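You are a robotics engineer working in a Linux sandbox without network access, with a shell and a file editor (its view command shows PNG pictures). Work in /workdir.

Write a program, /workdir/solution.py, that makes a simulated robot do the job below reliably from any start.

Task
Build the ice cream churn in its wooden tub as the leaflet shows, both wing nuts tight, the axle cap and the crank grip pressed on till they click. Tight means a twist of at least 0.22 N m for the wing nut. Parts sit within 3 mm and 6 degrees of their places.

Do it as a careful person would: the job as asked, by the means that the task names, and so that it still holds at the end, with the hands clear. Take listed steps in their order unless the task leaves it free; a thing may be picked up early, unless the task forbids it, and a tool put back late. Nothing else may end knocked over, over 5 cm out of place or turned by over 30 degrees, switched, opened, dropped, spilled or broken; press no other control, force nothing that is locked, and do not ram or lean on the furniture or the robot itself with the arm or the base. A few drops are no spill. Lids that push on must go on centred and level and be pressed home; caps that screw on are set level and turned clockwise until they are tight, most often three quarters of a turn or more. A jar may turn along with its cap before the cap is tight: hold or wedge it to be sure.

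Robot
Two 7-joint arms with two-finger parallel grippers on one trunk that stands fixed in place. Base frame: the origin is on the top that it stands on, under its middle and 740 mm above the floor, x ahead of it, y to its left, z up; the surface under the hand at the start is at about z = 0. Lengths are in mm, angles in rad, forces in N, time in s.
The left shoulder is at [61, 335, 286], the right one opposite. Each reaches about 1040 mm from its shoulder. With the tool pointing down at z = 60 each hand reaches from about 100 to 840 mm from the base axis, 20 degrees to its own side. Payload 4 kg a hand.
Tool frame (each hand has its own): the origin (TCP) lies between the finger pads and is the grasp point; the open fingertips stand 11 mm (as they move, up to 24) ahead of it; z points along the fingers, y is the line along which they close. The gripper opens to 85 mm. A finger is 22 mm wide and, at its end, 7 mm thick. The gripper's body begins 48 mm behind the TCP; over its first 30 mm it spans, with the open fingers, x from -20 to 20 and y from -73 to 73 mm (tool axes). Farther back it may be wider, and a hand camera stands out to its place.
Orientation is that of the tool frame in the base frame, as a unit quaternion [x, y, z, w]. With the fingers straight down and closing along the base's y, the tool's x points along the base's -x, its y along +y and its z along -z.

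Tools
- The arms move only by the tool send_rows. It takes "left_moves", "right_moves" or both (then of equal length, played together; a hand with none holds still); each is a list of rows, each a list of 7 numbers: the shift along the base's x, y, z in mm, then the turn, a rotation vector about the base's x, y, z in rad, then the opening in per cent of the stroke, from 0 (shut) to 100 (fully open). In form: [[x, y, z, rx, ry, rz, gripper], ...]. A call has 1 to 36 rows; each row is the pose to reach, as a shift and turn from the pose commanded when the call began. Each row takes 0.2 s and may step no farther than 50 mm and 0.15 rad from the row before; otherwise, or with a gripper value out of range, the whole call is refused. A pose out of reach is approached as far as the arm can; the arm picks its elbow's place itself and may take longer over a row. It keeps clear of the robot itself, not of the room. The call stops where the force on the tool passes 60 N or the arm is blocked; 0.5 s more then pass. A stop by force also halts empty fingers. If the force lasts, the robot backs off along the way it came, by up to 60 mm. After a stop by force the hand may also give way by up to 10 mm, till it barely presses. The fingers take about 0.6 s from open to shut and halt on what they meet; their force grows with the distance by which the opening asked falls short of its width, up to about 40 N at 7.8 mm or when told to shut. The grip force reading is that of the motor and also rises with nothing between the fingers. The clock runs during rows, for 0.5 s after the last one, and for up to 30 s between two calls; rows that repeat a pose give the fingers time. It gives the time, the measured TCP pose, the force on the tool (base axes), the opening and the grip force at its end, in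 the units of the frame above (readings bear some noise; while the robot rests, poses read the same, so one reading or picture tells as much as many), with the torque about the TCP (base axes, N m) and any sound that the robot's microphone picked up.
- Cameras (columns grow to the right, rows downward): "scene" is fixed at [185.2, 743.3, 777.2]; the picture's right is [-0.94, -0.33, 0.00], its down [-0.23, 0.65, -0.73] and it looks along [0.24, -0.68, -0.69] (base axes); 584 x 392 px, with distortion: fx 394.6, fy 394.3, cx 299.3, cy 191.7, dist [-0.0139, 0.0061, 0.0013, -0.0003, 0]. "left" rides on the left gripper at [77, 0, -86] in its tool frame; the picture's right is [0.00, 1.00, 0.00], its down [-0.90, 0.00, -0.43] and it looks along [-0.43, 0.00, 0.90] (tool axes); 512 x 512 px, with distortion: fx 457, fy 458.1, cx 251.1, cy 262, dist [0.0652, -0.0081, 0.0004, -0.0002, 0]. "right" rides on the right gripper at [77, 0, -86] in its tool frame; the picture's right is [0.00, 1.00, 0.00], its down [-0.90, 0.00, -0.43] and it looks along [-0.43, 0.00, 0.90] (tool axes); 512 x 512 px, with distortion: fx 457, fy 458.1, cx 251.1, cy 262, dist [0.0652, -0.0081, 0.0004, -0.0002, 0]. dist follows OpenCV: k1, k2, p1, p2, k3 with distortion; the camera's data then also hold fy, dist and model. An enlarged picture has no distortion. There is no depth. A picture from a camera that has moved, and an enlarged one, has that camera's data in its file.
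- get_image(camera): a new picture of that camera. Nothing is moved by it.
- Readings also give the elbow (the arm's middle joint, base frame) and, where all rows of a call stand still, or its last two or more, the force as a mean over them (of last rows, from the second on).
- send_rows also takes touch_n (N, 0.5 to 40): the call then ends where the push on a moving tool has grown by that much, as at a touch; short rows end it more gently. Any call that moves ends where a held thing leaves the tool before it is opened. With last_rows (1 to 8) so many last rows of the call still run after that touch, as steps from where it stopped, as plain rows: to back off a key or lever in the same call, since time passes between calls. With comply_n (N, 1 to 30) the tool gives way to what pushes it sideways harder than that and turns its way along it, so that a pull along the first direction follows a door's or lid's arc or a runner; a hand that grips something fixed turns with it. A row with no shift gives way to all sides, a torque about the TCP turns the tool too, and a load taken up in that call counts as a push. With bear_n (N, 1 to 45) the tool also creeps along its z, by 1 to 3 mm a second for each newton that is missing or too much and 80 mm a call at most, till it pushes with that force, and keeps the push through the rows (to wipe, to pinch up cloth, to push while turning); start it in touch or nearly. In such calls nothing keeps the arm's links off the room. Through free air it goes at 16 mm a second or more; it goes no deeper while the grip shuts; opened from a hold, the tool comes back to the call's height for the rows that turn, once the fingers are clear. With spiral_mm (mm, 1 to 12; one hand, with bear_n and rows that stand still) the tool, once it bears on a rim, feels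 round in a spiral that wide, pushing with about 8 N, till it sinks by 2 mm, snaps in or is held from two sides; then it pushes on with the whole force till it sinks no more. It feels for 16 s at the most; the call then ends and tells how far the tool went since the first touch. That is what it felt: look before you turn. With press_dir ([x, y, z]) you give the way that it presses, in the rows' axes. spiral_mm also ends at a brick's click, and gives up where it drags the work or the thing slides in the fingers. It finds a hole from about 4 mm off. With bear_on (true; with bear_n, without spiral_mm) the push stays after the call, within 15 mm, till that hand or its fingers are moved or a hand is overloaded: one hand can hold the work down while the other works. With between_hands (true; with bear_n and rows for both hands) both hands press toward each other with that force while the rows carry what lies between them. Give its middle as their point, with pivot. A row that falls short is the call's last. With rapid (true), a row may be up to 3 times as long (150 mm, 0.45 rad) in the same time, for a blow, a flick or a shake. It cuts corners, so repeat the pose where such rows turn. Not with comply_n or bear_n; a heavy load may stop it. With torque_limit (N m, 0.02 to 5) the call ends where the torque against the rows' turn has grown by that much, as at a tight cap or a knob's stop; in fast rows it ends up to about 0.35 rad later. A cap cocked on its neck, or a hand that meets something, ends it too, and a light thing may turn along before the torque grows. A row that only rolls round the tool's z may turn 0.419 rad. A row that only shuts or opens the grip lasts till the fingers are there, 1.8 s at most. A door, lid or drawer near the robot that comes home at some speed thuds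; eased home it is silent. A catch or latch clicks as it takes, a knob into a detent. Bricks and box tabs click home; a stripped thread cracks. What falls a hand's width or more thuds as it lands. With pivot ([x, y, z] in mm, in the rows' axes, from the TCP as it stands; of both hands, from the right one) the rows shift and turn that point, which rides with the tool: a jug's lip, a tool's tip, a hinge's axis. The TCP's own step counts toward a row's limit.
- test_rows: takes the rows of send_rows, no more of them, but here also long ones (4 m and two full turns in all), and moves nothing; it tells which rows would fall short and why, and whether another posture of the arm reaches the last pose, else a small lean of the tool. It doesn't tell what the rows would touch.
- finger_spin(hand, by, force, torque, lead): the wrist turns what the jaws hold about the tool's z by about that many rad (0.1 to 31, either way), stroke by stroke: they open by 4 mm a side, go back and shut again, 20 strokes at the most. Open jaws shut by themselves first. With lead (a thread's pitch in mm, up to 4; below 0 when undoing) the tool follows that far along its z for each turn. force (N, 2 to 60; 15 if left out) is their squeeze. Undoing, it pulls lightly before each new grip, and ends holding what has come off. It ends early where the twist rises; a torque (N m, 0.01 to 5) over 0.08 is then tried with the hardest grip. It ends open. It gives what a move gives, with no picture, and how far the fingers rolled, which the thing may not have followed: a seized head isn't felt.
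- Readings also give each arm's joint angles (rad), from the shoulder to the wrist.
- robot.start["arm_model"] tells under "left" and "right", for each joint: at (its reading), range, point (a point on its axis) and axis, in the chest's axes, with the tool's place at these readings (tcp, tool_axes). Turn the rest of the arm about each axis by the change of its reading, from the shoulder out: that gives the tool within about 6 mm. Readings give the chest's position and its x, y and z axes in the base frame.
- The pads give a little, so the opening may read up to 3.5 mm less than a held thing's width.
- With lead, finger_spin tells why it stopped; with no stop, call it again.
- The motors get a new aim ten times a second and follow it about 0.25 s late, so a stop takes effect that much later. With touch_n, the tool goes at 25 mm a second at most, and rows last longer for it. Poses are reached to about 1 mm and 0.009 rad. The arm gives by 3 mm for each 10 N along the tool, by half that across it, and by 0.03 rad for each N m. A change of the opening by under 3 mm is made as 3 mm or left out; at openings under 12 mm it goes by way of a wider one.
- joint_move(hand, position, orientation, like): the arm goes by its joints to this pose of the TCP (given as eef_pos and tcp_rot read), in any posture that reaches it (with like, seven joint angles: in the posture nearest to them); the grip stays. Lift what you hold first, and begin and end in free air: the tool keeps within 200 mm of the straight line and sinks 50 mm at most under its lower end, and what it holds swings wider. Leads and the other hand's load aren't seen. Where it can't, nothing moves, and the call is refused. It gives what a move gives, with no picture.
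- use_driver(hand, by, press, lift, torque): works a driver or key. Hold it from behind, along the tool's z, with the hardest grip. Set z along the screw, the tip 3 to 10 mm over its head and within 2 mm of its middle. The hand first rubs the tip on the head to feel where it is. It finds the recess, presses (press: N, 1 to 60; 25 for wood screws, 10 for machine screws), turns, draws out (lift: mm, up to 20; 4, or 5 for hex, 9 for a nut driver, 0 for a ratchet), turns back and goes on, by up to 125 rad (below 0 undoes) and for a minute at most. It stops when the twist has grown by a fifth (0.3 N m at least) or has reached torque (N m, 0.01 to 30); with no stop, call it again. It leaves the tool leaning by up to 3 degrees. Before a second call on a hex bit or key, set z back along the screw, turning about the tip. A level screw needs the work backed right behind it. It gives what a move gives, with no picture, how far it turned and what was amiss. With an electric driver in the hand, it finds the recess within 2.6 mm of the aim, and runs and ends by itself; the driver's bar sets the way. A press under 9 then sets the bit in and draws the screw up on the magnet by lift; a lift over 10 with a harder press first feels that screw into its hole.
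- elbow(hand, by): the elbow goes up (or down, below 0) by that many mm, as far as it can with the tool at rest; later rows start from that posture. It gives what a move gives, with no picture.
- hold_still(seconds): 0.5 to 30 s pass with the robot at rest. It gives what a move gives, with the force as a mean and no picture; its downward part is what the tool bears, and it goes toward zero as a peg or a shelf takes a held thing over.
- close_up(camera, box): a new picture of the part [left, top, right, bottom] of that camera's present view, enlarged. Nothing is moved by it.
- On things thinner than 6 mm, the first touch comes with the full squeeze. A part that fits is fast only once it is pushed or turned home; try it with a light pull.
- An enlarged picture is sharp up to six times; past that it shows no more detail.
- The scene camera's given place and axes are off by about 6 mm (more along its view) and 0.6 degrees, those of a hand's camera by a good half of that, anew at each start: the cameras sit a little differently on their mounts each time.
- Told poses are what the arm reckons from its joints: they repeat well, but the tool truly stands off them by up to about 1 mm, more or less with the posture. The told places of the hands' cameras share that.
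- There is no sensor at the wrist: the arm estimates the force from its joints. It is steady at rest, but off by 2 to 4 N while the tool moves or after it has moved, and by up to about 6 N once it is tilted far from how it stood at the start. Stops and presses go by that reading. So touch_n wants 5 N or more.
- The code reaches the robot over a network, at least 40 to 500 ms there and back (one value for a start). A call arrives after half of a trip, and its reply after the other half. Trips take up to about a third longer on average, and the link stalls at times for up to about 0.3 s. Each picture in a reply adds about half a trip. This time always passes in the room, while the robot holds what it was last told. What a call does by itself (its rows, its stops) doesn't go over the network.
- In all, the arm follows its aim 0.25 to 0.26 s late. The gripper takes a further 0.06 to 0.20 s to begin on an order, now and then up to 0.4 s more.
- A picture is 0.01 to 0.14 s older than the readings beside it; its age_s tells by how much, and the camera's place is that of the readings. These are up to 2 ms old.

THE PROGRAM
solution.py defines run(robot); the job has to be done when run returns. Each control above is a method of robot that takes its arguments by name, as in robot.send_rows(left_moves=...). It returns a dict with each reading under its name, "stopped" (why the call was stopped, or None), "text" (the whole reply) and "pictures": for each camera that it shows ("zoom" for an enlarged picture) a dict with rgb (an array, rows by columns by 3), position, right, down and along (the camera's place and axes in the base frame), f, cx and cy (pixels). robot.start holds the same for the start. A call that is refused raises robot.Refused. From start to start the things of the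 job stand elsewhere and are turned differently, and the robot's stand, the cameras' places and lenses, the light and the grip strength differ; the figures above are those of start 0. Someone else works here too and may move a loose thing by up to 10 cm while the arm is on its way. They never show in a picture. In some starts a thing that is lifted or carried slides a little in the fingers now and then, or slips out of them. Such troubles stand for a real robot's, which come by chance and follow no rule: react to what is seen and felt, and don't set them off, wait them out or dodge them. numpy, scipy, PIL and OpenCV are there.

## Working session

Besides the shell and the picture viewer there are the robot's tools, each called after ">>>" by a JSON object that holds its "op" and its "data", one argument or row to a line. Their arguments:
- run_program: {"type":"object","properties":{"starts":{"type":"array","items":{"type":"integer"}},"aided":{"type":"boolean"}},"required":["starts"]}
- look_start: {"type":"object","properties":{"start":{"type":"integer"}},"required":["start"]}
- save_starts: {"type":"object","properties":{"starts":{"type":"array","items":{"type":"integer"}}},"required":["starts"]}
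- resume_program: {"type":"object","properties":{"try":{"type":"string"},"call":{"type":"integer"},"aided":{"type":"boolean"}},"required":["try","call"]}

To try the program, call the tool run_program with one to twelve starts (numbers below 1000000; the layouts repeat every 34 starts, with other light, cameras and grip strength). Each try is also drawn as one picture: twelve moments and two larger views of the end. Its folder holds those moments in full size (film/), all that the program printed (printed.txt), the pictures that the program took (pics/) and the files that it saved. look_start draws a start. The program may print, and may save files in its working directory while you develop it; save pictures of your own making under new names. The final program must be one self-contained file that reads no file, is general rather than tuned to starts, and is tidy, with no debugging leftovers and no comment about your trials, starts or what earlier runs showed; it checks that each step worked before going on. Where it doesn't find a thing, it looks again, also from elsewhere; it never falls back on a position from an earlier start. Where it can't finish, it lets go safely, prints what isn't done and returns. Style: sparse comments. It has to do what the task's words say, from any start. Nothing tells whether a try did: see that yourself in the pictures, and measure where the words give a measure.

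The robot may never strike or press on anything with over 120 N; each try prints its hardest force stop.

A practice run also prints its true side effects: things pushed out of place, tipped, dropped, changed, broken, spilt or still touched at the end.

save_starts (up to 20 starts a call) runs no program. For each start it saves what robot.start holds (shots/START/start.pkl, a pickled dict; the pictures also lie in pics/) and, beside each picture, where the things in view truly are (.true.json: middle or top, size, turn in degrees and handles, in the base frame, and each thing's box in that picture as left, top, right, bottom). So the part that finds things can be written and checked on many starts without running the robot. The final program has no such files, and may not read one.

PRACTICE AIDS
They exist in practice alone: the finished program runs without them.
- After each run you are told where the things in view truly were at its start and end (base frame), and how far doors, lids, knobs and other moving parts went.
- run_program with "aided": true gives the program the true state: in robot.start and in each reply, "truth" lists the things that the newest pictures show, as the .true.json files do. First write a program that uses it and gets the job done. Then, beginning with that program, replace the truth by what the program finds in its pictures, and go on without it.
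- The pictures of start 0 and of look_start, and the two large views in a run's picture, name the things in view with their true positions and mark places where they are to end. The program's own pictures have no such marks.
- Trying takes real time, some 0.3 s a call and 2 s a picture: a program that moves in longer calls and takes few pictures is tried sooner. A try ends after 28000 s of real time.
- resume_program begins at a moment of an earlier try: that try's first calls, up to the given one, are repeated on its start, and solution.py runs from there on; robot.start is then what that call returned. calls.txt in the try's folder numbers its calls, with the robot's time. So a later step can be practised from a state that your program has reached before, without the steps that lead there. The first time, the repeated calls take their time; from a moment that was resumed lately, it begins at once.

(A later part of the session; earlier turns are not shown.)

```bash
cd /workdir && ls dev && wc -l dev/p*.py && cat dev/p1_base.py dev/p2_shape.py dev/p3_parts.py
```

```text
# Notes (dev)
Leaflet order: 1 tub; 2 two freezer blocks into pockets (tall pocket at tub +y, low one at -y); 3 can into ring; 4 paddle (blades along bridge);
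5 cover; 6 bridge (axle pin on tub +x side, i.e. right when tall pocket is at back); 7 two wing nuts; 8 bush (small end down); 9 small gear (square);
10 large gear (square hub up); 11 crank (points outward, tub +x); 12 wooden grip (round end up) on crank pin + axle cap.
shots/0..33 saved. dev/layout.py truth(s). No gcc/matplotlib/torch. 2 CPUs.
build.sh
d_aid.py
d_data.py
d_fit.py
d_log.py
d_sift.py
e1.py
e2.py
e3.py
fake.py
layout.py
m.py
mount0.pkl
mount0b.pkl
p1_base.py
p2_shape.py
p3_parts.py
p4_view.py
p5_arm.py
p6_rig.py
p7_plan.py
p8_job.py
pr.sh
resume.py
stats.py
t.py
t2.py
t3.py
u.py
x0.py
x1.py
  122 dev/p1_base.py
  141 dev/p2_shape.py
  161 dev/p3_parts.py
  270 dev/p4_view.py
   55 dev/p5_arm.py
  226 dev/p6_rig.py
   84 dev/p7_plan.py
  210 dev/p8_job.py
 1269 total
"""Builds the ice cream churn in its tub, in the order of the leaflet.

Lengths are in mm and angles in rad; poses are 4 x 4 matrices.
"""
import collections
import copy
import functools
import itertools

import cv2
import numpy as np
from scipy.ndimage import median_filter
from scipy.spatial import cKDTree
from scipy.spatial.distance import cdist
from scipy.spatial.transform import Rotation

PI = np.pi
X, Y, Z = np.eye(3)
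HANDS = ("left", "right")


class Trouble(Exception):
    """A step did not work out."""


# ---------------------------------------------------------------- geometry

def unit(v):
    v = np.asarray(v, float)
    return v / np.maximum(np.linalg.norm(v, axis=-1, keepdims=True), 1e-12)


def norm(v):
    return float(np.linalg.norm(v))


def wrap(angle, period=2 * PI):
    return (angle + period / 2) % period - period / 2


def pose(at=(0, 0, 0), rot=None):
    T = np.eye(4)
    T[:3, 3] = at
    if rot is not None:
        T[:3, :3] = rot
    return T


def shift(x=0.0, y=0.0, z=0.0):
    return pose((x, y, z))


def turn(vector):
    return pose(rot=cv2.Rodrigues(np.asarray(vector, float))[0])


def flat(x, y, yaw, z=0.0):
    return shift(x, y, z) @ turn(Z * yaw)


def about(point, vector):
    return pose(point) @ turn(vector) @ pose(-np.asarray(point))


def nudge(step):
    return pose(step[:3]) @ turn(step[3:])


def inv(T):
    return pose(-T[:3, :3].T @ T[:3, 3], T[:3, :3].T)


def apply(T, points):
    return np.asarray(points, float) @ T[:3, :3].T + T[:3, 3]


def rotvec(T):
    return Rotation.from_matrix(T[:3, :3]).as_rotvec()


def heading(v):
    return float(np.arctan2(v[1], v[0]))


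def yaw_of(T):
    return heading(T[:3, 0])


def way(angle):
    return np.array([np.cos(angle), np.sin(angle), 0.0])


def angle_between(a, b):
    return float(np.arctan2(norm(np.cross(a, b)), np.dot(a, b)))


def swing(a, b):
    """The shortest turn that takes direction a to b, as a rotation vector."""
    return unit(np.cross(a, b)) * angle_between(a, b)


def circle(r, at=(0, 0), first=0.0, last=2 * PI):
    a = np.linspace(first, last, 49)
    return np.c_[at[0] + r * np.cos(a), at[1] + r * np.sin(a)]


def rectangle(width, depth, at=(0, 0)):
    return np.array([[1, -1], [1, 1], [-1, 1], [-1, -1]]) * (width / 2, depth / 2) + at


def spaced(path, step):
    """Evenly spaced points along a polyline, and its direction at each."""
    legs = np.diff(path, axis=0)
    ends = np.cumsum(np.linalg.norm(legs, axis=1))
    count = max(16, int(ends[-1] / step / 4) * 4)
    along = (np.arange(count) + 0.5) * ends[-1] / count
    k = np.searchsorted(ends, along)
    return path[k + 1] - unit(legs[k]) * (ends[k] - along)[:, None], unit(legs[k])


def raised(points, z):
    return np.c_[points, np.full(len(points), z)]

# ---------------------------------------------------------------- shapes

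class Raster:
    """A plane figure, slightly shrunk, for quick inside tests."""

    def __init__(self, outline, holes=(), cell=0.25):
        self.low, self.cell = outline.min(0) - 1.0, cell
        size = ((outline.max(0) + 1.0 - self.low) / cell).astype(int) + 1
        mask = np.zeros(size[::-1], np.uint8)
        for ring, value in [(outline, 1)] + [(h, 0) for h in holes]:
            cv2.fillPoly(mask, [np.round((ring - self.low) / cell).astype(np.int32)], value)
        self.mask = cv2.erode(mask, np.ones((3, 3), np.uint8)) > 0

    def holds(self, u, v):
        i = np.clip((u - self.low[0]) / self.cell + 0.5, 0, self.mask.shape[1] - 1).astype(int)
        j = np.clip((v - self.low[1]) / self.cell + 0.5, 0, self.mask.shape[0] - 1).astype(int)
        return self.mask[j, i]


class Shape:
    """The solids of a part and the edges that a camera can see of it.

    An edge sample is a row: a point, the tangent there, and for a rounded edge the way
    out of the material, as such an edge shows only on the far side.
    """

    def __init__(self, step):
        self.step = step
        self.edges = np.zeros((0, 9))
        self.walls = np.zeros((0, 6))
        self.solids = []
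        self.skin = np.zeros((0, 3))

    def outline(self, ring, z, frame=np.eye(4), rounded=False):
        """Adds an anticlockwise outline at height z."""
        p, t = spaced(np.r_[ring, ring[:1]], self.step)
        t = raised(t, 0) @ frame[:3, :3].T
        self.edges = np.r_[self.edges, np.c_[apply(frame, raised(p, z)), t, np.cross(t, frame[:3, 2]) * rounded]]
        return self

    def line(self, a, b):
        a, b = np.array(a, float), np.array(b, float)
        count = max(2, int(norm(b - a) / self.step))
        p = a + np.outer((np.arange(count) + 0.5) / count, b - a)
        self.edges = np.r_[self.edges, np.c_[p, np.tile(unit(b - a), (count, 1)), 0 * p]]
        return self

    def prism(self, ring, z0, z1, holes=(), faces="tb", frame=np.eye(4)):
        """Adds an upright prism, with the edges of its top, bottom or vertical corners."""
        raster, back = Raster(ring, holes), inv(frame)

        def solid(p):
            q = apply(back, p)
            return raster.holds(q[..., 0], q[..., 1]) & (q[..., 2] > z0 + 0.3) & (q[..., 2] < z1 - 0.3)

        self.solids.append(solid)
        rim = np.r_[ring, spaced(np.r_[ring, ring[:1]], 1.5 * self.step)[0]]
        skin = [raised(rim, z) for z in np.linspace(z0, z1, int((z1 - z0) / self.step / 1.5) + 2)]
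        grid = np.mgrid[tuple(map(slice, ring.min(0), ring.max(0), [2 * self.step] * 2))].reshape(2, -1).T
        skin.append(raised(grid[raster.holds(*grid.T)], z1))
        self.skin = np.r_[self.skin, apply(frame, np.concatenate(skin))]
        for face, z in (("b", z0), ("t", z1)):
            if face in faces:
                for edge in (ring, *holes):
                    self.outline(edge, z, frame)
        if "v" in faces:
            for p in ring:
                self.line(apply(frame, [*p, z0]), apply(frame, [*p, z1]))
        return self

    def lathe(self, profile, rings=(), at=(0, 0), walls=None):
        """Adds a turned solid; its (r, z) profile runs up the outside and down the inside."""
        profile = np.array(profile, float)
        raster = Raster(np.where(profile * (1, 0) + (0, 1) > 0, profile, -1.0))
        self.solids.append(lambda p: raster.holds(np.hypot(p[..., 0] - at[0], p[..., 1] - at[1]), p[..., 2]))
        for r, z in np.r_[profile, spaced(profile, 1.5 * self.step)[0]]:
            self.skin = np.r_[self.skin, raised(spaced(circle(r + 0.01, at), 1.5 * self.step)[0], z)]
        for r, z in profile[list(rings)]:
            self.outline(circle(r, at), z)
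        for k, (a, b) in enumerate(zip(profile, profile[1:])):
            if b[1] - a[1] > 1.5 and a[0] > 0 and (walls is None or k in walls):
                count = max(1, round(norm(b - a) / self.step))
                for s in (np.arange(count) + 0.5) / count:
                    self.walls = np.r_[self.walls, [[*at, *(a + s * (b - a)), *unit(b - a)]]]
        return self

    def box(self):
        return np.array([self.skin.min(0), self.skin.max(0)])

    def tree(self):
        return cKDTree(self.skin)

    def sparse(self):
        """A few points that are spread over the whole surface."""
        picked, apart = [], np.full(len(self.skin), np.inf)
        while apart.max() > 5 and len(picked) < 150:
            picked.append(self.skin[apart.argmax()])
            apart = np.minimum(apart, np.linalg.norm(self.skin - picked[-1], axis=1))
        return np.array(picked)

    def near(self, point, radius):
        """The same solids, with only the edges round a point."""
        piece = copy.copy(self)
        piece.edges = self.edges[np.linalg.norm(self.edges[:, :3] - point, axis=1) < radius]
        x, y, r, z = self.walls.T[:4]
        piece.walls = self.walls[np.hypot(np.hypot(x - point[0], y - point[1]) + r, z - point[2]) < radius]
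        return piece

    def samples(self, eye):
        """All edge samples, with the contours of turned solids as seen from the eye."""
        x, y, r, z, dr, dz = self.walls.T
        dx, dy = eye[0] - x, eye[1] - y
        cos = (r + dr / dz * (eye[2] - z)) / np.maximum(np.hypot(dx, dy), 1e-6)
        rows = [self.edges[((eye - self.edges[:, :3]) * self.edges[:, 6:]).sum(1) <= 0, :6]]
        for side in (1, -1):
            a = np.arctan2(dy, dx) + side * np.arccos(np.clip(cos, -1, 1))
            c, s = np.cos(a), np.sin(a)
            contour = np.c_[x + r * c, y + r * s, z, dr * c, dr * s, dz]
            rows.append(contour[abs(cos) < 0.9])
        return np.concatenate(rows)

    def hides(self, points, eye):
        """Which points have this shape between them and the eye."""
        low, high = self.box
        ray = unit(eye - points) + 1e-9
        a, b = (low - points) / ray, (high - points) / ray
        near, far = np.maximum(np.minimum(a, b).max(1), 0.8), np.maximum(a, b).min(1)
        hit = np.flatnonzero(near < far)
        hidden = np.zeros(len(points), bool)
        if len(hit):
            count = int(np.clip((far - near)[hit].max() / 0.8, 2, 120))
            s = near[hit, None] + (far - near)[hit, None] * np.linspace(0, 1, count) ** 1.5
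            p = points[hit, None] + ray[hit, None] * s[..., None]
            for solid in self.solids:
                hidden[hit] |= solid(p).any(1)
        return hidden


def cogs(teeth, root, tip, phase=0.0):
    tooth = np.array([(root, -2.0), (tip - 2.7, -2.0), (tip, -0.8), (tip, 0.8), (tip - 2.7, 2.0), (root, 2.0)])
    return np.concatenate([tooth @ turn(Z * 2 * PI * (k + phase) / teeth)[:2, :2].T for k in range(teeth)])


def rounded(width, depth, r):
    middles = rectangle(width - 2 * r, depth - 2 * r)
    return np.concatenate([circle(r, m, (k - 1) * PI / 2, k * PI / 2)[::12] for k, m in enumerate(middles)])


def make_block():
    s = Shape(2.5).prism(rounded(48, 22, 2.5), 0, 124, faces="b").outline(rounded(47.4, 21.4, 2.5), 123.3, rounded=True)
    for p in rectangle(46.8, 20.8):
        s.line((*p, 3), (*p, 122))
    return s.lathe([(0, 125), (7, 125), (7, 130.3), (6.3, 131), (0, 131)], rings=(2,))


def make_can():
    return Shape(3.0).lathe([(0, 0), (46, 0), (46, 128), (44.6, 128), (44.6, 2), (0, 2)], rings=(1, 2, 3))


def make_paddle():
    s = Shape(2.0).prism(rectangle(7, 7), 161, 171, faces="tv")
    s.lathe([(0, 10), (5, 10), (5, 161), (0, 161)], rings=(2,))
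    s.prism(rectangle(80, 6), 0, 7, faces="t").prism(rectangle(5, 80), 0, 6, faces="t")
    for side in (1, -1):
        s.prism(rectangle(5, 5, (37.5 * side, 0)), 7, 104, faces="tv")
        for z in (30, 62, 94):
            s.prism(rectangle(30, 8, (20 * side, 0)), z - 4, z + 4, faces="")
    return s


def make_cover():
    profile = [(41, 0), (44, 0), (44, 6), (49, 6), (49, 9), (14, 9), (14, 21), (6.1, 21), (6.1, 6), (41, 6)]
    return Shape(2.0).lathe(profile, rings=(3, 4, 5, 6, 7), walls=(5,))


def make_bridge():
    half = np.r_[circle(20, (48, 0), 0.927, PI - 0.927)[::8], circle(22, (0, 0), 0.814, PI - 0.814)[::6]]
    back = (half * (1, -1))[::-1]
    ring = np.r_[circle(16, (112, 0), -PI / 2, PI / 2)[::2], half, circle(16, (-112, 0), PI / 2, 1.5 * PI)[::2], back]
    s = Shape(2.5).prism(ring, 0, 10, [circle(4.6, (112, 0)), circle(4.6, (-112, 0)), circle(8.3)])
    s.lathe([(0, 10), (11, 10), (11, 18), (0, 18)], rings=(2,), at=(48, 0))
    return s.lathe([(0, 18), (5, 18), (5, 50), (4, 51), (0, 51)], rings=(2, 3), at=(48, 0))


def make_nut():
    s = Shape(1.0).lathe([(4.2, 0), (8, 0), (8, 10.8), (4.2, 10.8)], rings=(0, 1, 2, 3))
    wing = np.array([(7, 2), (17, 8), (19, 18), (13, 18), (7, 10)], float)
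    for side in (0, PI):
        s.prism(wing, -2, 2, faces="tbv", frame=turn(Z * side) @ turn(X * PI / 2))
    return s


def make_bush():
    return Shape(1.0).lathe([(5.4, 0), (7.8, 0), (7.8, 10), (12.5, 10), (12.5, 18), (5.4, 18)], rings=(0, 1, 3, 4, 5))


def make_small_gear():
    return Shape(1.2).prism(cogs(12, 14.2, 20.5), 0, 10, [rectangle(7.8, 7.8)])


def make_large_gear():
    s = Shape(1.5).prism(cogs(20, 26.2, 32.5, 0.5), 0, 10, [circle(5.6)])
    s.lathe([(5.6, 10), (15, 10), (15, 14), (5.6, 14)], rings=(2,))
    return s.prism(rectangle(18, 18), 14, 22, [circle(5.6)], "tv")


def make_crank():
    ring = np.r_[circle(10, (62, 0), -1.44, 1.44)[::2], circle(18, (0, 0), 1.44, 2 * PI - 1.44)[::2]]
    s = Shape(1.5).prism(ring, 0, 8, [rectangle(19.1, 19.1)])
    return s.lathe([(0, 8), (4, 8), (4, 29), (3, 30), (0, 30)], rings=(3,), at=(62, 0))


def make_cap():
    s = Shape(1.0).lathe([(5, 0), (11, 0), (11, 12), (9, 15), (0, 16), (0, 12), (5, 12)], rings=(1,), walls=(1,))
    return s.outline(circle(10.8), 13, rounded=True)


def make_grip():
    profile = [(4.3, 0), (10.5, 0), (9.5, 10), (13.5, 29), (13.2, 32), (9, 39), (0, 40), (0, 22), (4.3, 22)]
    return Shape(1.2).lathe(profile, rings=(0, 1, 5))


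def make_tub():
    s = Shape(2.5)
    s.lathe([(0, 0), (90, 0), (93, 114), (85, 114), (82, 12), (0, 12)], rings=(2, 3), walls=())
    s.lathe([(51.4, 12), (51.4, 22), (48, 22), (46.8, 20.3), (46.8, 12)], rings=(1, 3), walls=())
    for side in (1, -1):
        at = (0, 66 * side)
        s.prism(rectangle(56.4, 29, at), 12, 74.9, [rectangle(50.6, 24.3, at)], "t")
        at = (112 * side, 0)
        s.prism(rectangle(32, 26, (108 * side, 0)), 108, 120, faces="")
        s.lathe([(0, 120), (9, 120), (9, 159), (8, 160), (0, 160)], rings=(2,), at=at)
        s.lathe([(0, 160), (4, 160), (4, 178.5), (3, 180), (0, 180)], rings=(3,), at=at, walls=(1,))
    return s


def make_leaflet():
    board = shift(0, -97, 11) @ turn(X * PI / 3)
    s = Shape(8.0).prism(rectangle(420, 297, (0, 148.5)), -6, 0, faces="t", frame=board)
    return s.prism(rectangle(420, 193), 0, 4, faces="")


def make_finger():
    profile = np.array([(0, 0), (0, -70), (28, -70), (26, -45), (12, -20), (8, 0)], float)
    return Shape(4.0).prism(profile, -12, 12, faces="", frame=pose(rot=np.c_[Y, Z, X]))


class Kind:
    """A sort of part.

    period: the turn that maps it onto itself, 0 if it is round; guise: a turn that nearly does.
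    blob: the width and the height of its patch in a picture from above.
    holds: the middle of the pinch, the heading of the closing line, the width there,
    and how far the fingertips go past that middle.
    tones: its colour against the table, each with how far it may stray.
    """

    def __init__(self, name, shape, period, blob, holds=(), guise=None, **tones):
        self.name, self.shape, self.period, self.blob, self.holds = name, shape, period, blob, holds
        self.tones = {"red": (0.01, 0.06), "blue": (-0.02, 0.07), **tones}
        self.turns = [turn(Z * a) for a in np.arange(0, 6.28, period or PI / 12)]
        self.guises = [turn(Z * a) for a in np.arange(guise, period - 0.01, guise)] if guise else []


RED = dict(red=(0.85, 0.25), blue=(-0.05, 0.15))
TUB = Kind("tub", make_tub(), PI, (170, 70), bright=(-0.6, 0.5), red=(0.19, 0.08), blue=(-0.23, 0.1))
LEAFLET = Kind("leaflet", make_leaflet(), 2 * PI, (300, 130), busy=(1, 0.4))
BLOCK = Kind("freezer block", make_block(), PI, (45, 85), [((0, 0, 116), PI / 2, 22, 9), ((0, 0, 116), 0, 48, 9)],
             red=(-0.5, 0.2), blue=(0.3, 0.13))
CAN = Kind("cream can", make_can(), 0, (90, 110), [((44.6, 0, 116), 0, 4, 12)], bright=(-0.8, 0.45))
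PADDLE = Kind("paddle", make_paddle(), PI, (70, 60), [((0, 0, 148), a * PI / 4, 10, 13) for a in range(4)], PI / 2,
              busy=(1, 0.4))
COVER = Kind("cover", make_cover(), 0, (95, 9), [((0, 0, 16), 0, 28, 5.2)],
             bright=(0.03, 0.25), red=(-0.1, 0.04), blue=(0.03, 0.04))
BRIDGE = Kind("bridge", make_bridge(), 2 * PI, (130, 10), [((0, 0, 5), PI / 2, 34, 3.0)], PI, **RED)
NUT = Kind("wing nut", make_nut(), PI, (22, 9), [((0, 0, 13), 0, 38, 9)], busy=(1, 0.4))
BUSH = Kind("bush", make_bush(), 0, (25, 15), [((0, 0, 14), 0, 25, 2.5)], red=(0.22, 0.12), blue=(-0.7, 0.3))
SMALL_GEAR = Kind("small gear", make_small_gear(), PI / 2, (38, 9), [((0, 0, 5), a * PI / 12, 40, 3.3) for a in (1, 3, 5)],
                  PI / 6, red=(0.21, 0.1), blue=(-0.9, 0.3))
LARGE_GEAR = Kind("large gear", make_large_gear(), PI / 2, (60, 11), [((0, 0, 18), 0, 18, 2.8)], PI / 10,
                  bright=(0.35, 0.4), blue=(-0.08, 0.12), busy=(1, 0.5))
CRANK = Kind("crank", make_crank(), 2 * PI, (55, 8), [((0, 0, 4), PI / 2, 36, 2.4)], **RED)
CAP = Kind("axle cap", make_cap(), 0, (22, 12), [((0, 0, 9), 0, 22, 5)], bright=(-0.95, 0.3))
GRIP = Kind("crank grip", make_grip(), 0, (30, 14), [((0, 0, 28), 0, 27, 9)], red=(0.19, 0.07), blue=(-0.33, 0.09))
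PARTS = (BLOCK, BLOCK, CAN, PADDLE, COVER, BRIDGE, NUT, NUT, BUSH, SMALL_GEAR, LARGE_GEAR, CRANK, GRIP, CAP)
FINGER = make_finger()


class Thing:
    """One part: its pose where that is known, and its seat in the tub once it is built in."""

    def __init__(self, kind):
        self.kind, self.shape, self.name = kind, kind.shape, kind.name
        self.T = self.seat = None

    @property
    def middle(self):
        return apply(self.T, self.shape.box.mean(0))
```

```bash
cd /workdir && cat dev/p4_view.py dev/p5_arm.py
```

```text
# ---------------------------------------------------------------- pictures

class Camera:
    """What a pinhole camera at pose T can see past the things that block it."""

    def __init__(self, T, f, centre, size, blockers):
        self.T, self.f, self.centre, self.size, self.blockers = T, f, np.array(centre), np.array(size), blockers

    @property
    def eye(self):
        return self.T[:3, 3]

    def depth(self, points):
        return (points - self.eye) @ self.T[:3, 2]

    def project(self, points):
        q = (points - self.eye) @ self.T[:3, :3]
        return self.centre + self.f * q[..., :2] / np.maximum(q[..., 2:], 1.0)

    def inside(self, uv, margin=6):
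        return ((uv > margin) & (uv < self.size - 1 - margin)).all(-1)

    def on_plane(self, uv, z):
        uv = np.asarray(uv, float)
        ray = np.concatenate([(uv - self.centre) / self.f, np.ones_like(uv[..., :1])], -1) @ self.T[:3, :3].T
        return self.eye + ray * ((z - self.eye[2]) / np.minimum(ray[..., 2:], -0.02))

    def scale(self, point):
        """Pixels per mm at a point."""
        return self.f / max(self.depth(point), 1.0)

    def sees(self, points, others=()):
        seen = self.inside(self.project(points))
        for shape, T in [*self.blockers, *others]:
            back = inv(T)
            seen[seen] = ~shape.hides(apply(back, points[seen]), apply(back, self.eye))
        return seen

    def edges_of(self, shape, T, others=(), most=1000):
        """The edge samples of a shape at pose T that should be in sight."""
        rows = shape.samples(apply(inv(T), self.eye))
        rows = rows[::len(rows) // most + 1]
        p = apply(T, rows[:, :3])
        across = np.linalg.norm(np.cross(rows[:, 3:6] @ T[:3, :3].T, unit(p - self.eye)), axis=1)
        return rows[self.sees(p, [(shape, T), *others]) & (across > 0.3)]

    def trace(self, rows, T):
        """Pixels of edge samples, and the normals of the edges there."""
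        p = apply(T, rows[:, :3])
        uv = self.project(p)
        t = unit(self.project(p + 0.1 * rows[:, 3:6] @ T[:3, :3].T) - uv)
        return uv, np.c_[t[:, 1], -t[:, 0]]


class View(Camera):
    """A picture without distortion, and the camera that took it."""

    def __init__(self, picture, T, blockers):
        self.rgb = picture["rgb"]
        super().__init__(T, picture["f"], (picture["cx"], picture["cy"]), self.rgb.shape[1::-1], blockers)
        if "dist" in picture:
            lens, plain = (np.array([[self.f, 0, self.centre[0]], [0, fy, self.centre[1]], [0, 0, 1]])
                           for fy in (picture["fy"], self.f))
            dist = np.array(picture["dist"], float)
            maps = cv2.initUndistortRectifyMap(lens, dist, None, plain, self.rgb.shape[1::-1], cv2.CV_32FC1)
            self.rgb = cv2.remap(self.rgb, *maps, cv2.INTER_CUBIC, borderMode=cv2.BORDER_REPLICATE)
        self.log = cv2.GaussianBlur(np.log(self.rgb.astype(np.float32) + 20), (0, 0), 0.8)
        gx, gy = (cv2.Sobel(self.log, cv2.CV_32F, *d, scale=1 / 8) for d in ((1, 0), (0, 1)))
        a, b, c = (gx * gx).sum(2), (gy * gy).sum(2), (gx * gy).sum(2)
        self.energy = a + b
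        self.faint = float(np.clip(3 * np.sqrt(np.percentile(self.energy, 35)), 0.012, 0.04))
        self.fields = {0: np.dstack([a - b, 2 * c]) / (self.energy + self.faint ** 2)[..., None]}

    def tones(self):
        """How much brighter, redder, bluer and busier than the bare table each pixel is."""
        r, g, b = self.log.transpose(2, 0, 1)
        tones = np.dstack([(r + g + b) / 3, r - g, b - g])
        small = cv2.resize(tones, (48, 48), interpolation=cv2.INTER_AREA)
        usual = np.median(small[:36].reshape(-1, 3), 0)
        table = np.clip(median_filter(small, (17, 17, 1)), usual - (0.35, 0.06, 0.06), usual + (0.35, 0.06, 0.06))
        bright, red, blue = np.float32(tones - cv2.resize(cv2.blur(table, (5, 5)), r.shape[::-1])).transpose(2, 0, 1)
        busy = cv2.GaussianBlur(self.energy / (self.energy + 0.04 ** 2), (0, 0), 1.5)
        return dict(bright=np.clip(bright, -0.95, 0.35), red=red, blue=blue, busy=busy)

    def pick(self, image, uv):
        uv = uv.astype(np.float32)
        return cv2.remap(image, uv[..., 0], uv[..., 1], cv2.INTER_LINEAR, borderMode=cv2.BORDER_REPLICATE)

    def find_edges(self, uv, normal, reach):
        """Offset to the clearest edge near each pixel along its normal, and that edge's strength."""
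        s = np.arange(-np.ceil(reach) - 2, np.ceil(reach) + 2.1, 0.5)
        line = uv[:, None] + normal[:, None] * s[:, None]
        side = np.c_[-normal[:, 1], normal[:, 0]][:, None]
        colour = sum(self.pick(self.log, line + k * side) for k in (-1.5, 0, 1.5)) / 3
        slope = np.linalg.norm(colour[:, 4:] - colour[:, :-4], axis=2) / 2
        s = s[3:-3]
        before, here, after = slope[:, :-2], slope[:, 1:-1], slope[:, 2:]
        merit = np.sqrt(here) * np.exp(-0.5 * (s / (0.7 * reach)) ** 2) * ((here >= before) & (here > after))
        k = merit.argmax(1)
        i = np.arange(len(k))
        bend = np.minimum(before[i, k] - 2 * here[i, k] + after[i, k], -1e-9)
        offset = s[k] + np.clip(0.25 * (before[i, k] - after[i, k]) / bend, -0.5, 0.5)
        return offset, here[i, k] * (merit[i, k] > 0)

    def measure(self, rows, T, reach):
        """For each edge sample: its place, the shift that moves it across its edge, its miss and its weight."""
        p = apply(T, rows[:, :3])
        uv, normal = self.trace(rows, T)
        scale = self.scale(p.mean(0))
        offset, strength = self.find_edges(uv, normal, max(reach * scale, 1.5))
        slope = np.stack([((self.project(p + 0.01 * e) - uv) * normal).sum(1) / 0.01 for e in np.eye(3)], 1)
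        weight = strength ** 2 / (strength ** 2 + self.faint ** 2) * self.inside(uv)
        return p, slope / scale, offset / scale, weight

    def field(self, blur):
        """Edge direction at each pixel (as the doubled angle), faint edges counting less."""
        blur = max(0.5, round(2 * blur) / 2)
        if blur not in self.fields:
            self.fields[blur] = cv2.GaussianBlur(self.fields[0], (0, 0), blur)
        return self.fields[blur]

    def agreement(self, uv, normal, blur):
        """How well the picture has edges at these pixels with these normals, from -1 to 1."""
        found = self.pick(self.field(blur), uv)
        doubled = np.c_[normal[:, 0] ** 2 - normal[:, 1] ** 2, 2 * normal[:, 0] * normal[:, 1]]
        return (found * doubled).sum(2).mean(1)

    def score(self, shape, T, others=()):
        rows = self.edges_of(shape, T, others)
        if len(rows) < 12:
            return 0.0
        uv, normal = self.trace(rows, T)
        return float(self.agreement(uv[None], normal, 0.15 * self.scale(T[:3, 3]))[0])


def twist_columns(frame, points, slope):
    """How the misses change with a small shift and turn in the given frame."""
    local = slope @ frame[:3, :3]
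    return np.c_[local, np.cross(apply(inv(frame), points), local)]


def robust_step(A, miss, weight, sigma, state, reach):
    """A least-squares step that ignores outliers and is drawn toward a zero state."""
    step, prior = np.zeros(len(sigma)), 1 / np.maximum(sigma, 1e-7) ** 2
    for width in (2, 1, 0.5, 0.35):
        w = weight / (1 + ((miss - A @ step) / (width * reach)) ** 2) ** 2
        step = np.linalg.solve(A.T @ (A * w[:, None]) + np.diag(prior), A.T @ (w * miss) - prior * state)
    return step


def refine(views, shape, T, sigma, reach=3.0, others=(), frame=None):
    """Fits a pose to the edges in some pictures; sigma tells how free it is in the frame's six ways."""
    frame = pose(T[:3, 3]) if frame is None else frame
    state, fitted, edges = np.zeros(6), T, None
    for k, span in enumerate(np.geomspace(reach, max(0.6, 1.2 / views[0].scale(T[:3, 3])), 6)):
        edges = edges if k % 3 else [view.edges_of(shape, fitted, others) for view in views]
        found = [view.measure(rows, fitted, span) for view, rows in zip(views, edges) if len(rows) >= 12]
        if not found:
            return T
        p, slope, miss, weight = map(np.concatenate, zip(*found))
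        weight *= EDGE_TRUST * len(found) / len(p)
        state += robust_step(twist_columns(frame, p, slope), miss, weight, np.array(sigma, float), state, span)
        fitted = frame @ nudge(state) @ inv(frame) @ T
    return fitted


def calibrate(views, told, shape, T, others):
    """A camera's true pose on its mount, and a thing's pose, from several pictures of it."""
    count = len(views)
    sigma = np.r_[ON_TABLE, [4] * 3, [0.008] * 3, [0.15] * 3 * count]
    state, frame = np.zeros(len(sigma)), pose(T[:3, 3])
    fitted = T
    for span in (6, 5, 4, 3, 2, 1.5, 1, 0.8, 0.8):
        blocks = []
        for k, view in enumerate(views):
            p, slope, miss, weight = view.measure(view.edges_of(shape, fitted, others), fitted, span)
            jitter = np.kron(np.eye(count)[k], -slope)
            columns = np.c_[twist_columns(frame, p, slope), -twist_columns(view.T, p, slope), jitter]
            blocks.append((columns, miss, weight * 10 * EDGE_TRUST / len(p)))
        state += robust_step(*map(np.concatenate, zip(*blocks)), sigma, state, span)
        fitted, mount = frame @ nudge(state[:6]) @ inv(frame) @ T, nudge(state[6:12])
        for view, camera, jitter in zip(views, told, state[12:].reshape(-1, 3)):
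            view.T = pose(jitter) @ camera @ mount
    return mount, fitted


def best_shift(view, shape, T, radius, step, others=()):
    """Slides a pose over the table to where the picture's edges agree best with it."""
    rows = view.edges_of(shape, T, others, most=170)
    if len(rows) < 15:
        return -1.0, T
    span = np.arange(-radius, radius + step / 2, step)
    shifts = raised([p for p in itertools.product(span, span) if norm(p) < radius + step / 2], 0)
    uv = view.project(apply(T, rows[:, :3]) + shifts[:, None])
    scores = view.agreement(uv, view.trace(rows, T)[1], 0.5 * step * view.scale(T[:3, 3]))
    return scores.max() * len(rows) / (len(rows) + 10), pose(shifts[scores.argmax()]) @ T


def search(view, shape, rest, period, centre, radius, others=()):
    """The best fit of a shape that rests near a point, turned any way about the upright."""
    middle = apply(rest, shape.sparse.mean(0)) * (1, 1, 0)
    extent = np.linalg.norm((apply(rest, shape.sparse) - middle)[:, :2], axis=1).max()
    finest = max(0.8, 1.3 / view.scale(centre))
    step = max(radius / 5, finest)
    yaws = np.linspace(0, period, int(period * extent / step / 2) + 1, endpoint=False)
    poses = [flat(*centre[:2], yaw) @ pose(-middle) @ rest for yaw in yaws]
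    found = [best_shift(view, shape, T, radius, step) for T in poses]
    while step > 1.5 * finest:
        radius, step = step, max(step / 2.5, finest)
        yaws = np.array([0, -2, 2][:3 if period else 1]) * step / extent
        poses = [T for _, T in sorted(found, key=lambda f: -f[0])[:4]]
        poses = [about(apply(T, shape.sparse.mean(0)), Z * yaw) @ T for T in poses for yaw in yaws]
        found = [best_shift(view, shape, T, radius, step) for T in poses]
    poses = [T for _, T in sorted(found, key=lambda f: -f[0])[:2]]
    poses = [refine([view], shape, T, (20, 20, 0, 0, 0, bool(period)), 2 * step, others) for T in poses]
    return max(((view.score(shape, T, others), T) for T in poses), key=lambda f: f[0])


def pinpoint(view, shape, T, point, yaws, others):
    """The score and pose of a small feature that lies within a few mm of where it is expected."""
    poses = [about(point, Z * yaw) @ T for yaw in yaws]
    T = max((best_shift(view, shape, T, 4.0, 0.3, others) for T in poses), key=lambda found: found[0])[1]
    T = refine([view], shape, T, (1, 1, 0, 0, 0, 0.05 * (len(yaws) > 1)), 0.6, others, pose(point))
    return view.score(shape, T, others), T


def patches(view, kind, free, most):
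    """Places on the table where the picture has a patch of this kind's colour and size."""
    like = np.exp(-0.5 * sum(((view.tones[name] - tone) / spread) ** 2 for name, (tone, spread) in kind.tones.items())) * free
    width, height = kind.blob
    sigma = 0.3 * width * view.scale(view.on_plane(np.array(like.shape) / 2, height))
    shrink = max(1, int(sigma / 2.5))
    like = cv2.resize(like, None, fx=1 / shrink, fy=1 / shrink, interpolation=cv2.INTER_AREA)
    inner, outer = (cv2.GaussianBlur(like, (0, 0), k * sigma / shrink) for k in (1, 2.2))
    if width < 35:
        r = int(3 * sigma / shrink) + 1
        outer = (outer + cv2.dilate(inner, cv2.circle(np.zeros((2 * r + 1,) * 2, np.uint8), (r, r), r, 1))) / 2
    response = inner - outer
    j, i = np.nonzero((response == cv2.dilate(response, np.ones((7, 7)))) & (response > 0.03))
    order = np.argsort(-response[j, i])[:most]
    return view.on_plane((np.c_[i, j][order] + 0.5) * shrink - 0.5, height)


def uncovered(view, scenery, balls):
    """The pixels that show neither the fingers nor any of these things and balls."""
    free = np.ones(view.rgb.shape[:2], np.uint8)
    for ball in balls[view.depth(balls[:, :3]) > 2 * balls[:, 3]]:
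        u, v = view.project(ball[:3])
        cv2.circle(free, (int(u), int(v)), int(0.85 * ball[3] * view.scale(ball[:3])), 0, -1)
    for shape, T in [*view.blockers, *scenery]:
        points = apply(T, shape.sparse)
        if view.depth(points).min() > 5:
            hull = cv2.convexHull(np.clip(view.project(points), -5000, 5000).astype(np.int32))
            cv2.fillConvexPoly(free, hull, 0)
    return cv2.erode(free, np.ones((5, 5), np.uint8))


def locate(view, kind, rest, centre, radius, others=()):
    """The score and pose of a part that rests near a point."""
    upright = abs(rest[2, 2]) > 0.99
    score, T = search(view, kind.shape, rest, kind.period if upright else 2 * PI, centre, radius, others)
    guises = [refine([view], kind.shape, T @ guise, ON_TABLE, 2.0, others) for guise in kind.guises if upright]
    score, T = max([(score, T)] + [(view.score(kind.shape, T, others), T) for T in guises], key=lambda f: f[0])
    return score * min(1.0, 1.25 * view.sees(apply(T, kind.shape.sparse), others).mean()), T


EDGE_TRUST = 300.0
ON_TABLE = (20, 20, 0, 0, 0, 1)

# ---------------------------------------------------------------- the arms

class Arm:
    """Kinematics of one arm, which works with its elbow straight up."""

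    def __init__(self, hand, start):
        model = start["arm_model"][hand]
        chest = pose(start["chest position"], np.transpose(start["chest axes"]))
        self.points = apply(chest, model["point"])
        self.axes = unit(model["axis"]) @ chest[:3, :3].T
        self.tool = chest @ pose(model["tcp"], Rotation.from_matrix(np.transpose(model["tool_axes"])).as_matrix())
        for k in reversed(range(7)):
            back = self.joint(k, -model["at"][k])
            self.points[k + 1:] = apply(back, self.points[k + 1:])
            self.axes[k + 1:] = self.axes[k + 1:] @ back[:3, :3].T
            self.tool = back @ self.tool
        self.low, self.high = np.transpose(model["range"]) + np.outer((1, -1), JOINT_MARGINS)
        self.root = flat(*self.points[0, :2], heading(self.axes[1]) - PI / 2, self.points[1, 2])
        self.signs = np.sign((self.axes @ self.root[:3, :3])[range(7), (2, 1, 2, 1, 2, 1, 2)])
        self.upper, self.fore, self.reach = np.diff([*self.points[1::2, 2], self.tool[2, 3]])
        self.offset = apply(inv(self.root), self.tool[:3, 3])[1]

    def joint(self, k, angle):
        T = turn(self.axes[k] * angle)
        T[:3, 3] = self.points[k] - T[:3, :3] @ self.points[k]
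        return T

    def place(self, q):
        """The tool's pose, and where shoulder, elbow and wrist are."""
        T, bends = np.eye(4), []
        for k in range(7):
            T = T @ self.joint(k, q[k])
            if k % 2:
                bends.append(apply(T, self.points[k]))
        return T @ self.tool, bends

    def solve(self, T):
        """The joint angles that put the tool at T, or None."""
        x, y, z = apply(inv(self.root), T[:3, 3] - self.reach * T[:3, 2])
        out = np.sqrt(max(x * x + y * y - self.offset ** 2, 0))
        cos = (out * out + z * z - self.upper ** 2 - self.fore ** 2) / (2 * self.upper * self.fore)
        if out < 80 or abs(cos) > 1:
            return None
        bearing, elbow = np.arctan2(y, x) - np.arctan2(self.offset, out), np.arccos(cos)
        lean = np.arctan2(out, z) - np.arctan2(self.fore * np.sin(elbow), self.upper + self.fore * cos)
        forearm = self.root @ turn(Z * bearing) @ turn(Y * (lean + elbow))
        R = forearm[:3, :3].T @ T[:3, :3] @ self.tool[:3, :3].T @ self.root[:3, :3]
        s = 1 if R[0, 2] > -0.3 * abs(R[1, 2]) else -1
        wrist = np.arctan2(s * R[1, 2], s * R[0, 2]), s * np.arccos(min(R[2, 2], 1)), np.arctan2(s * R[2, 1], -s * R[2, 0])
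        q = self.signs * (bearing, lean, 0, elbow, *wrist)
        return q if (q > self.low).all() and (q < self.high).all() and abs(q[5]) > 0.2 else None


JOINT_MARGINS = (0.1, 0.1, 0.1, 0.1, 0.1, 0.08, 0.2)
```

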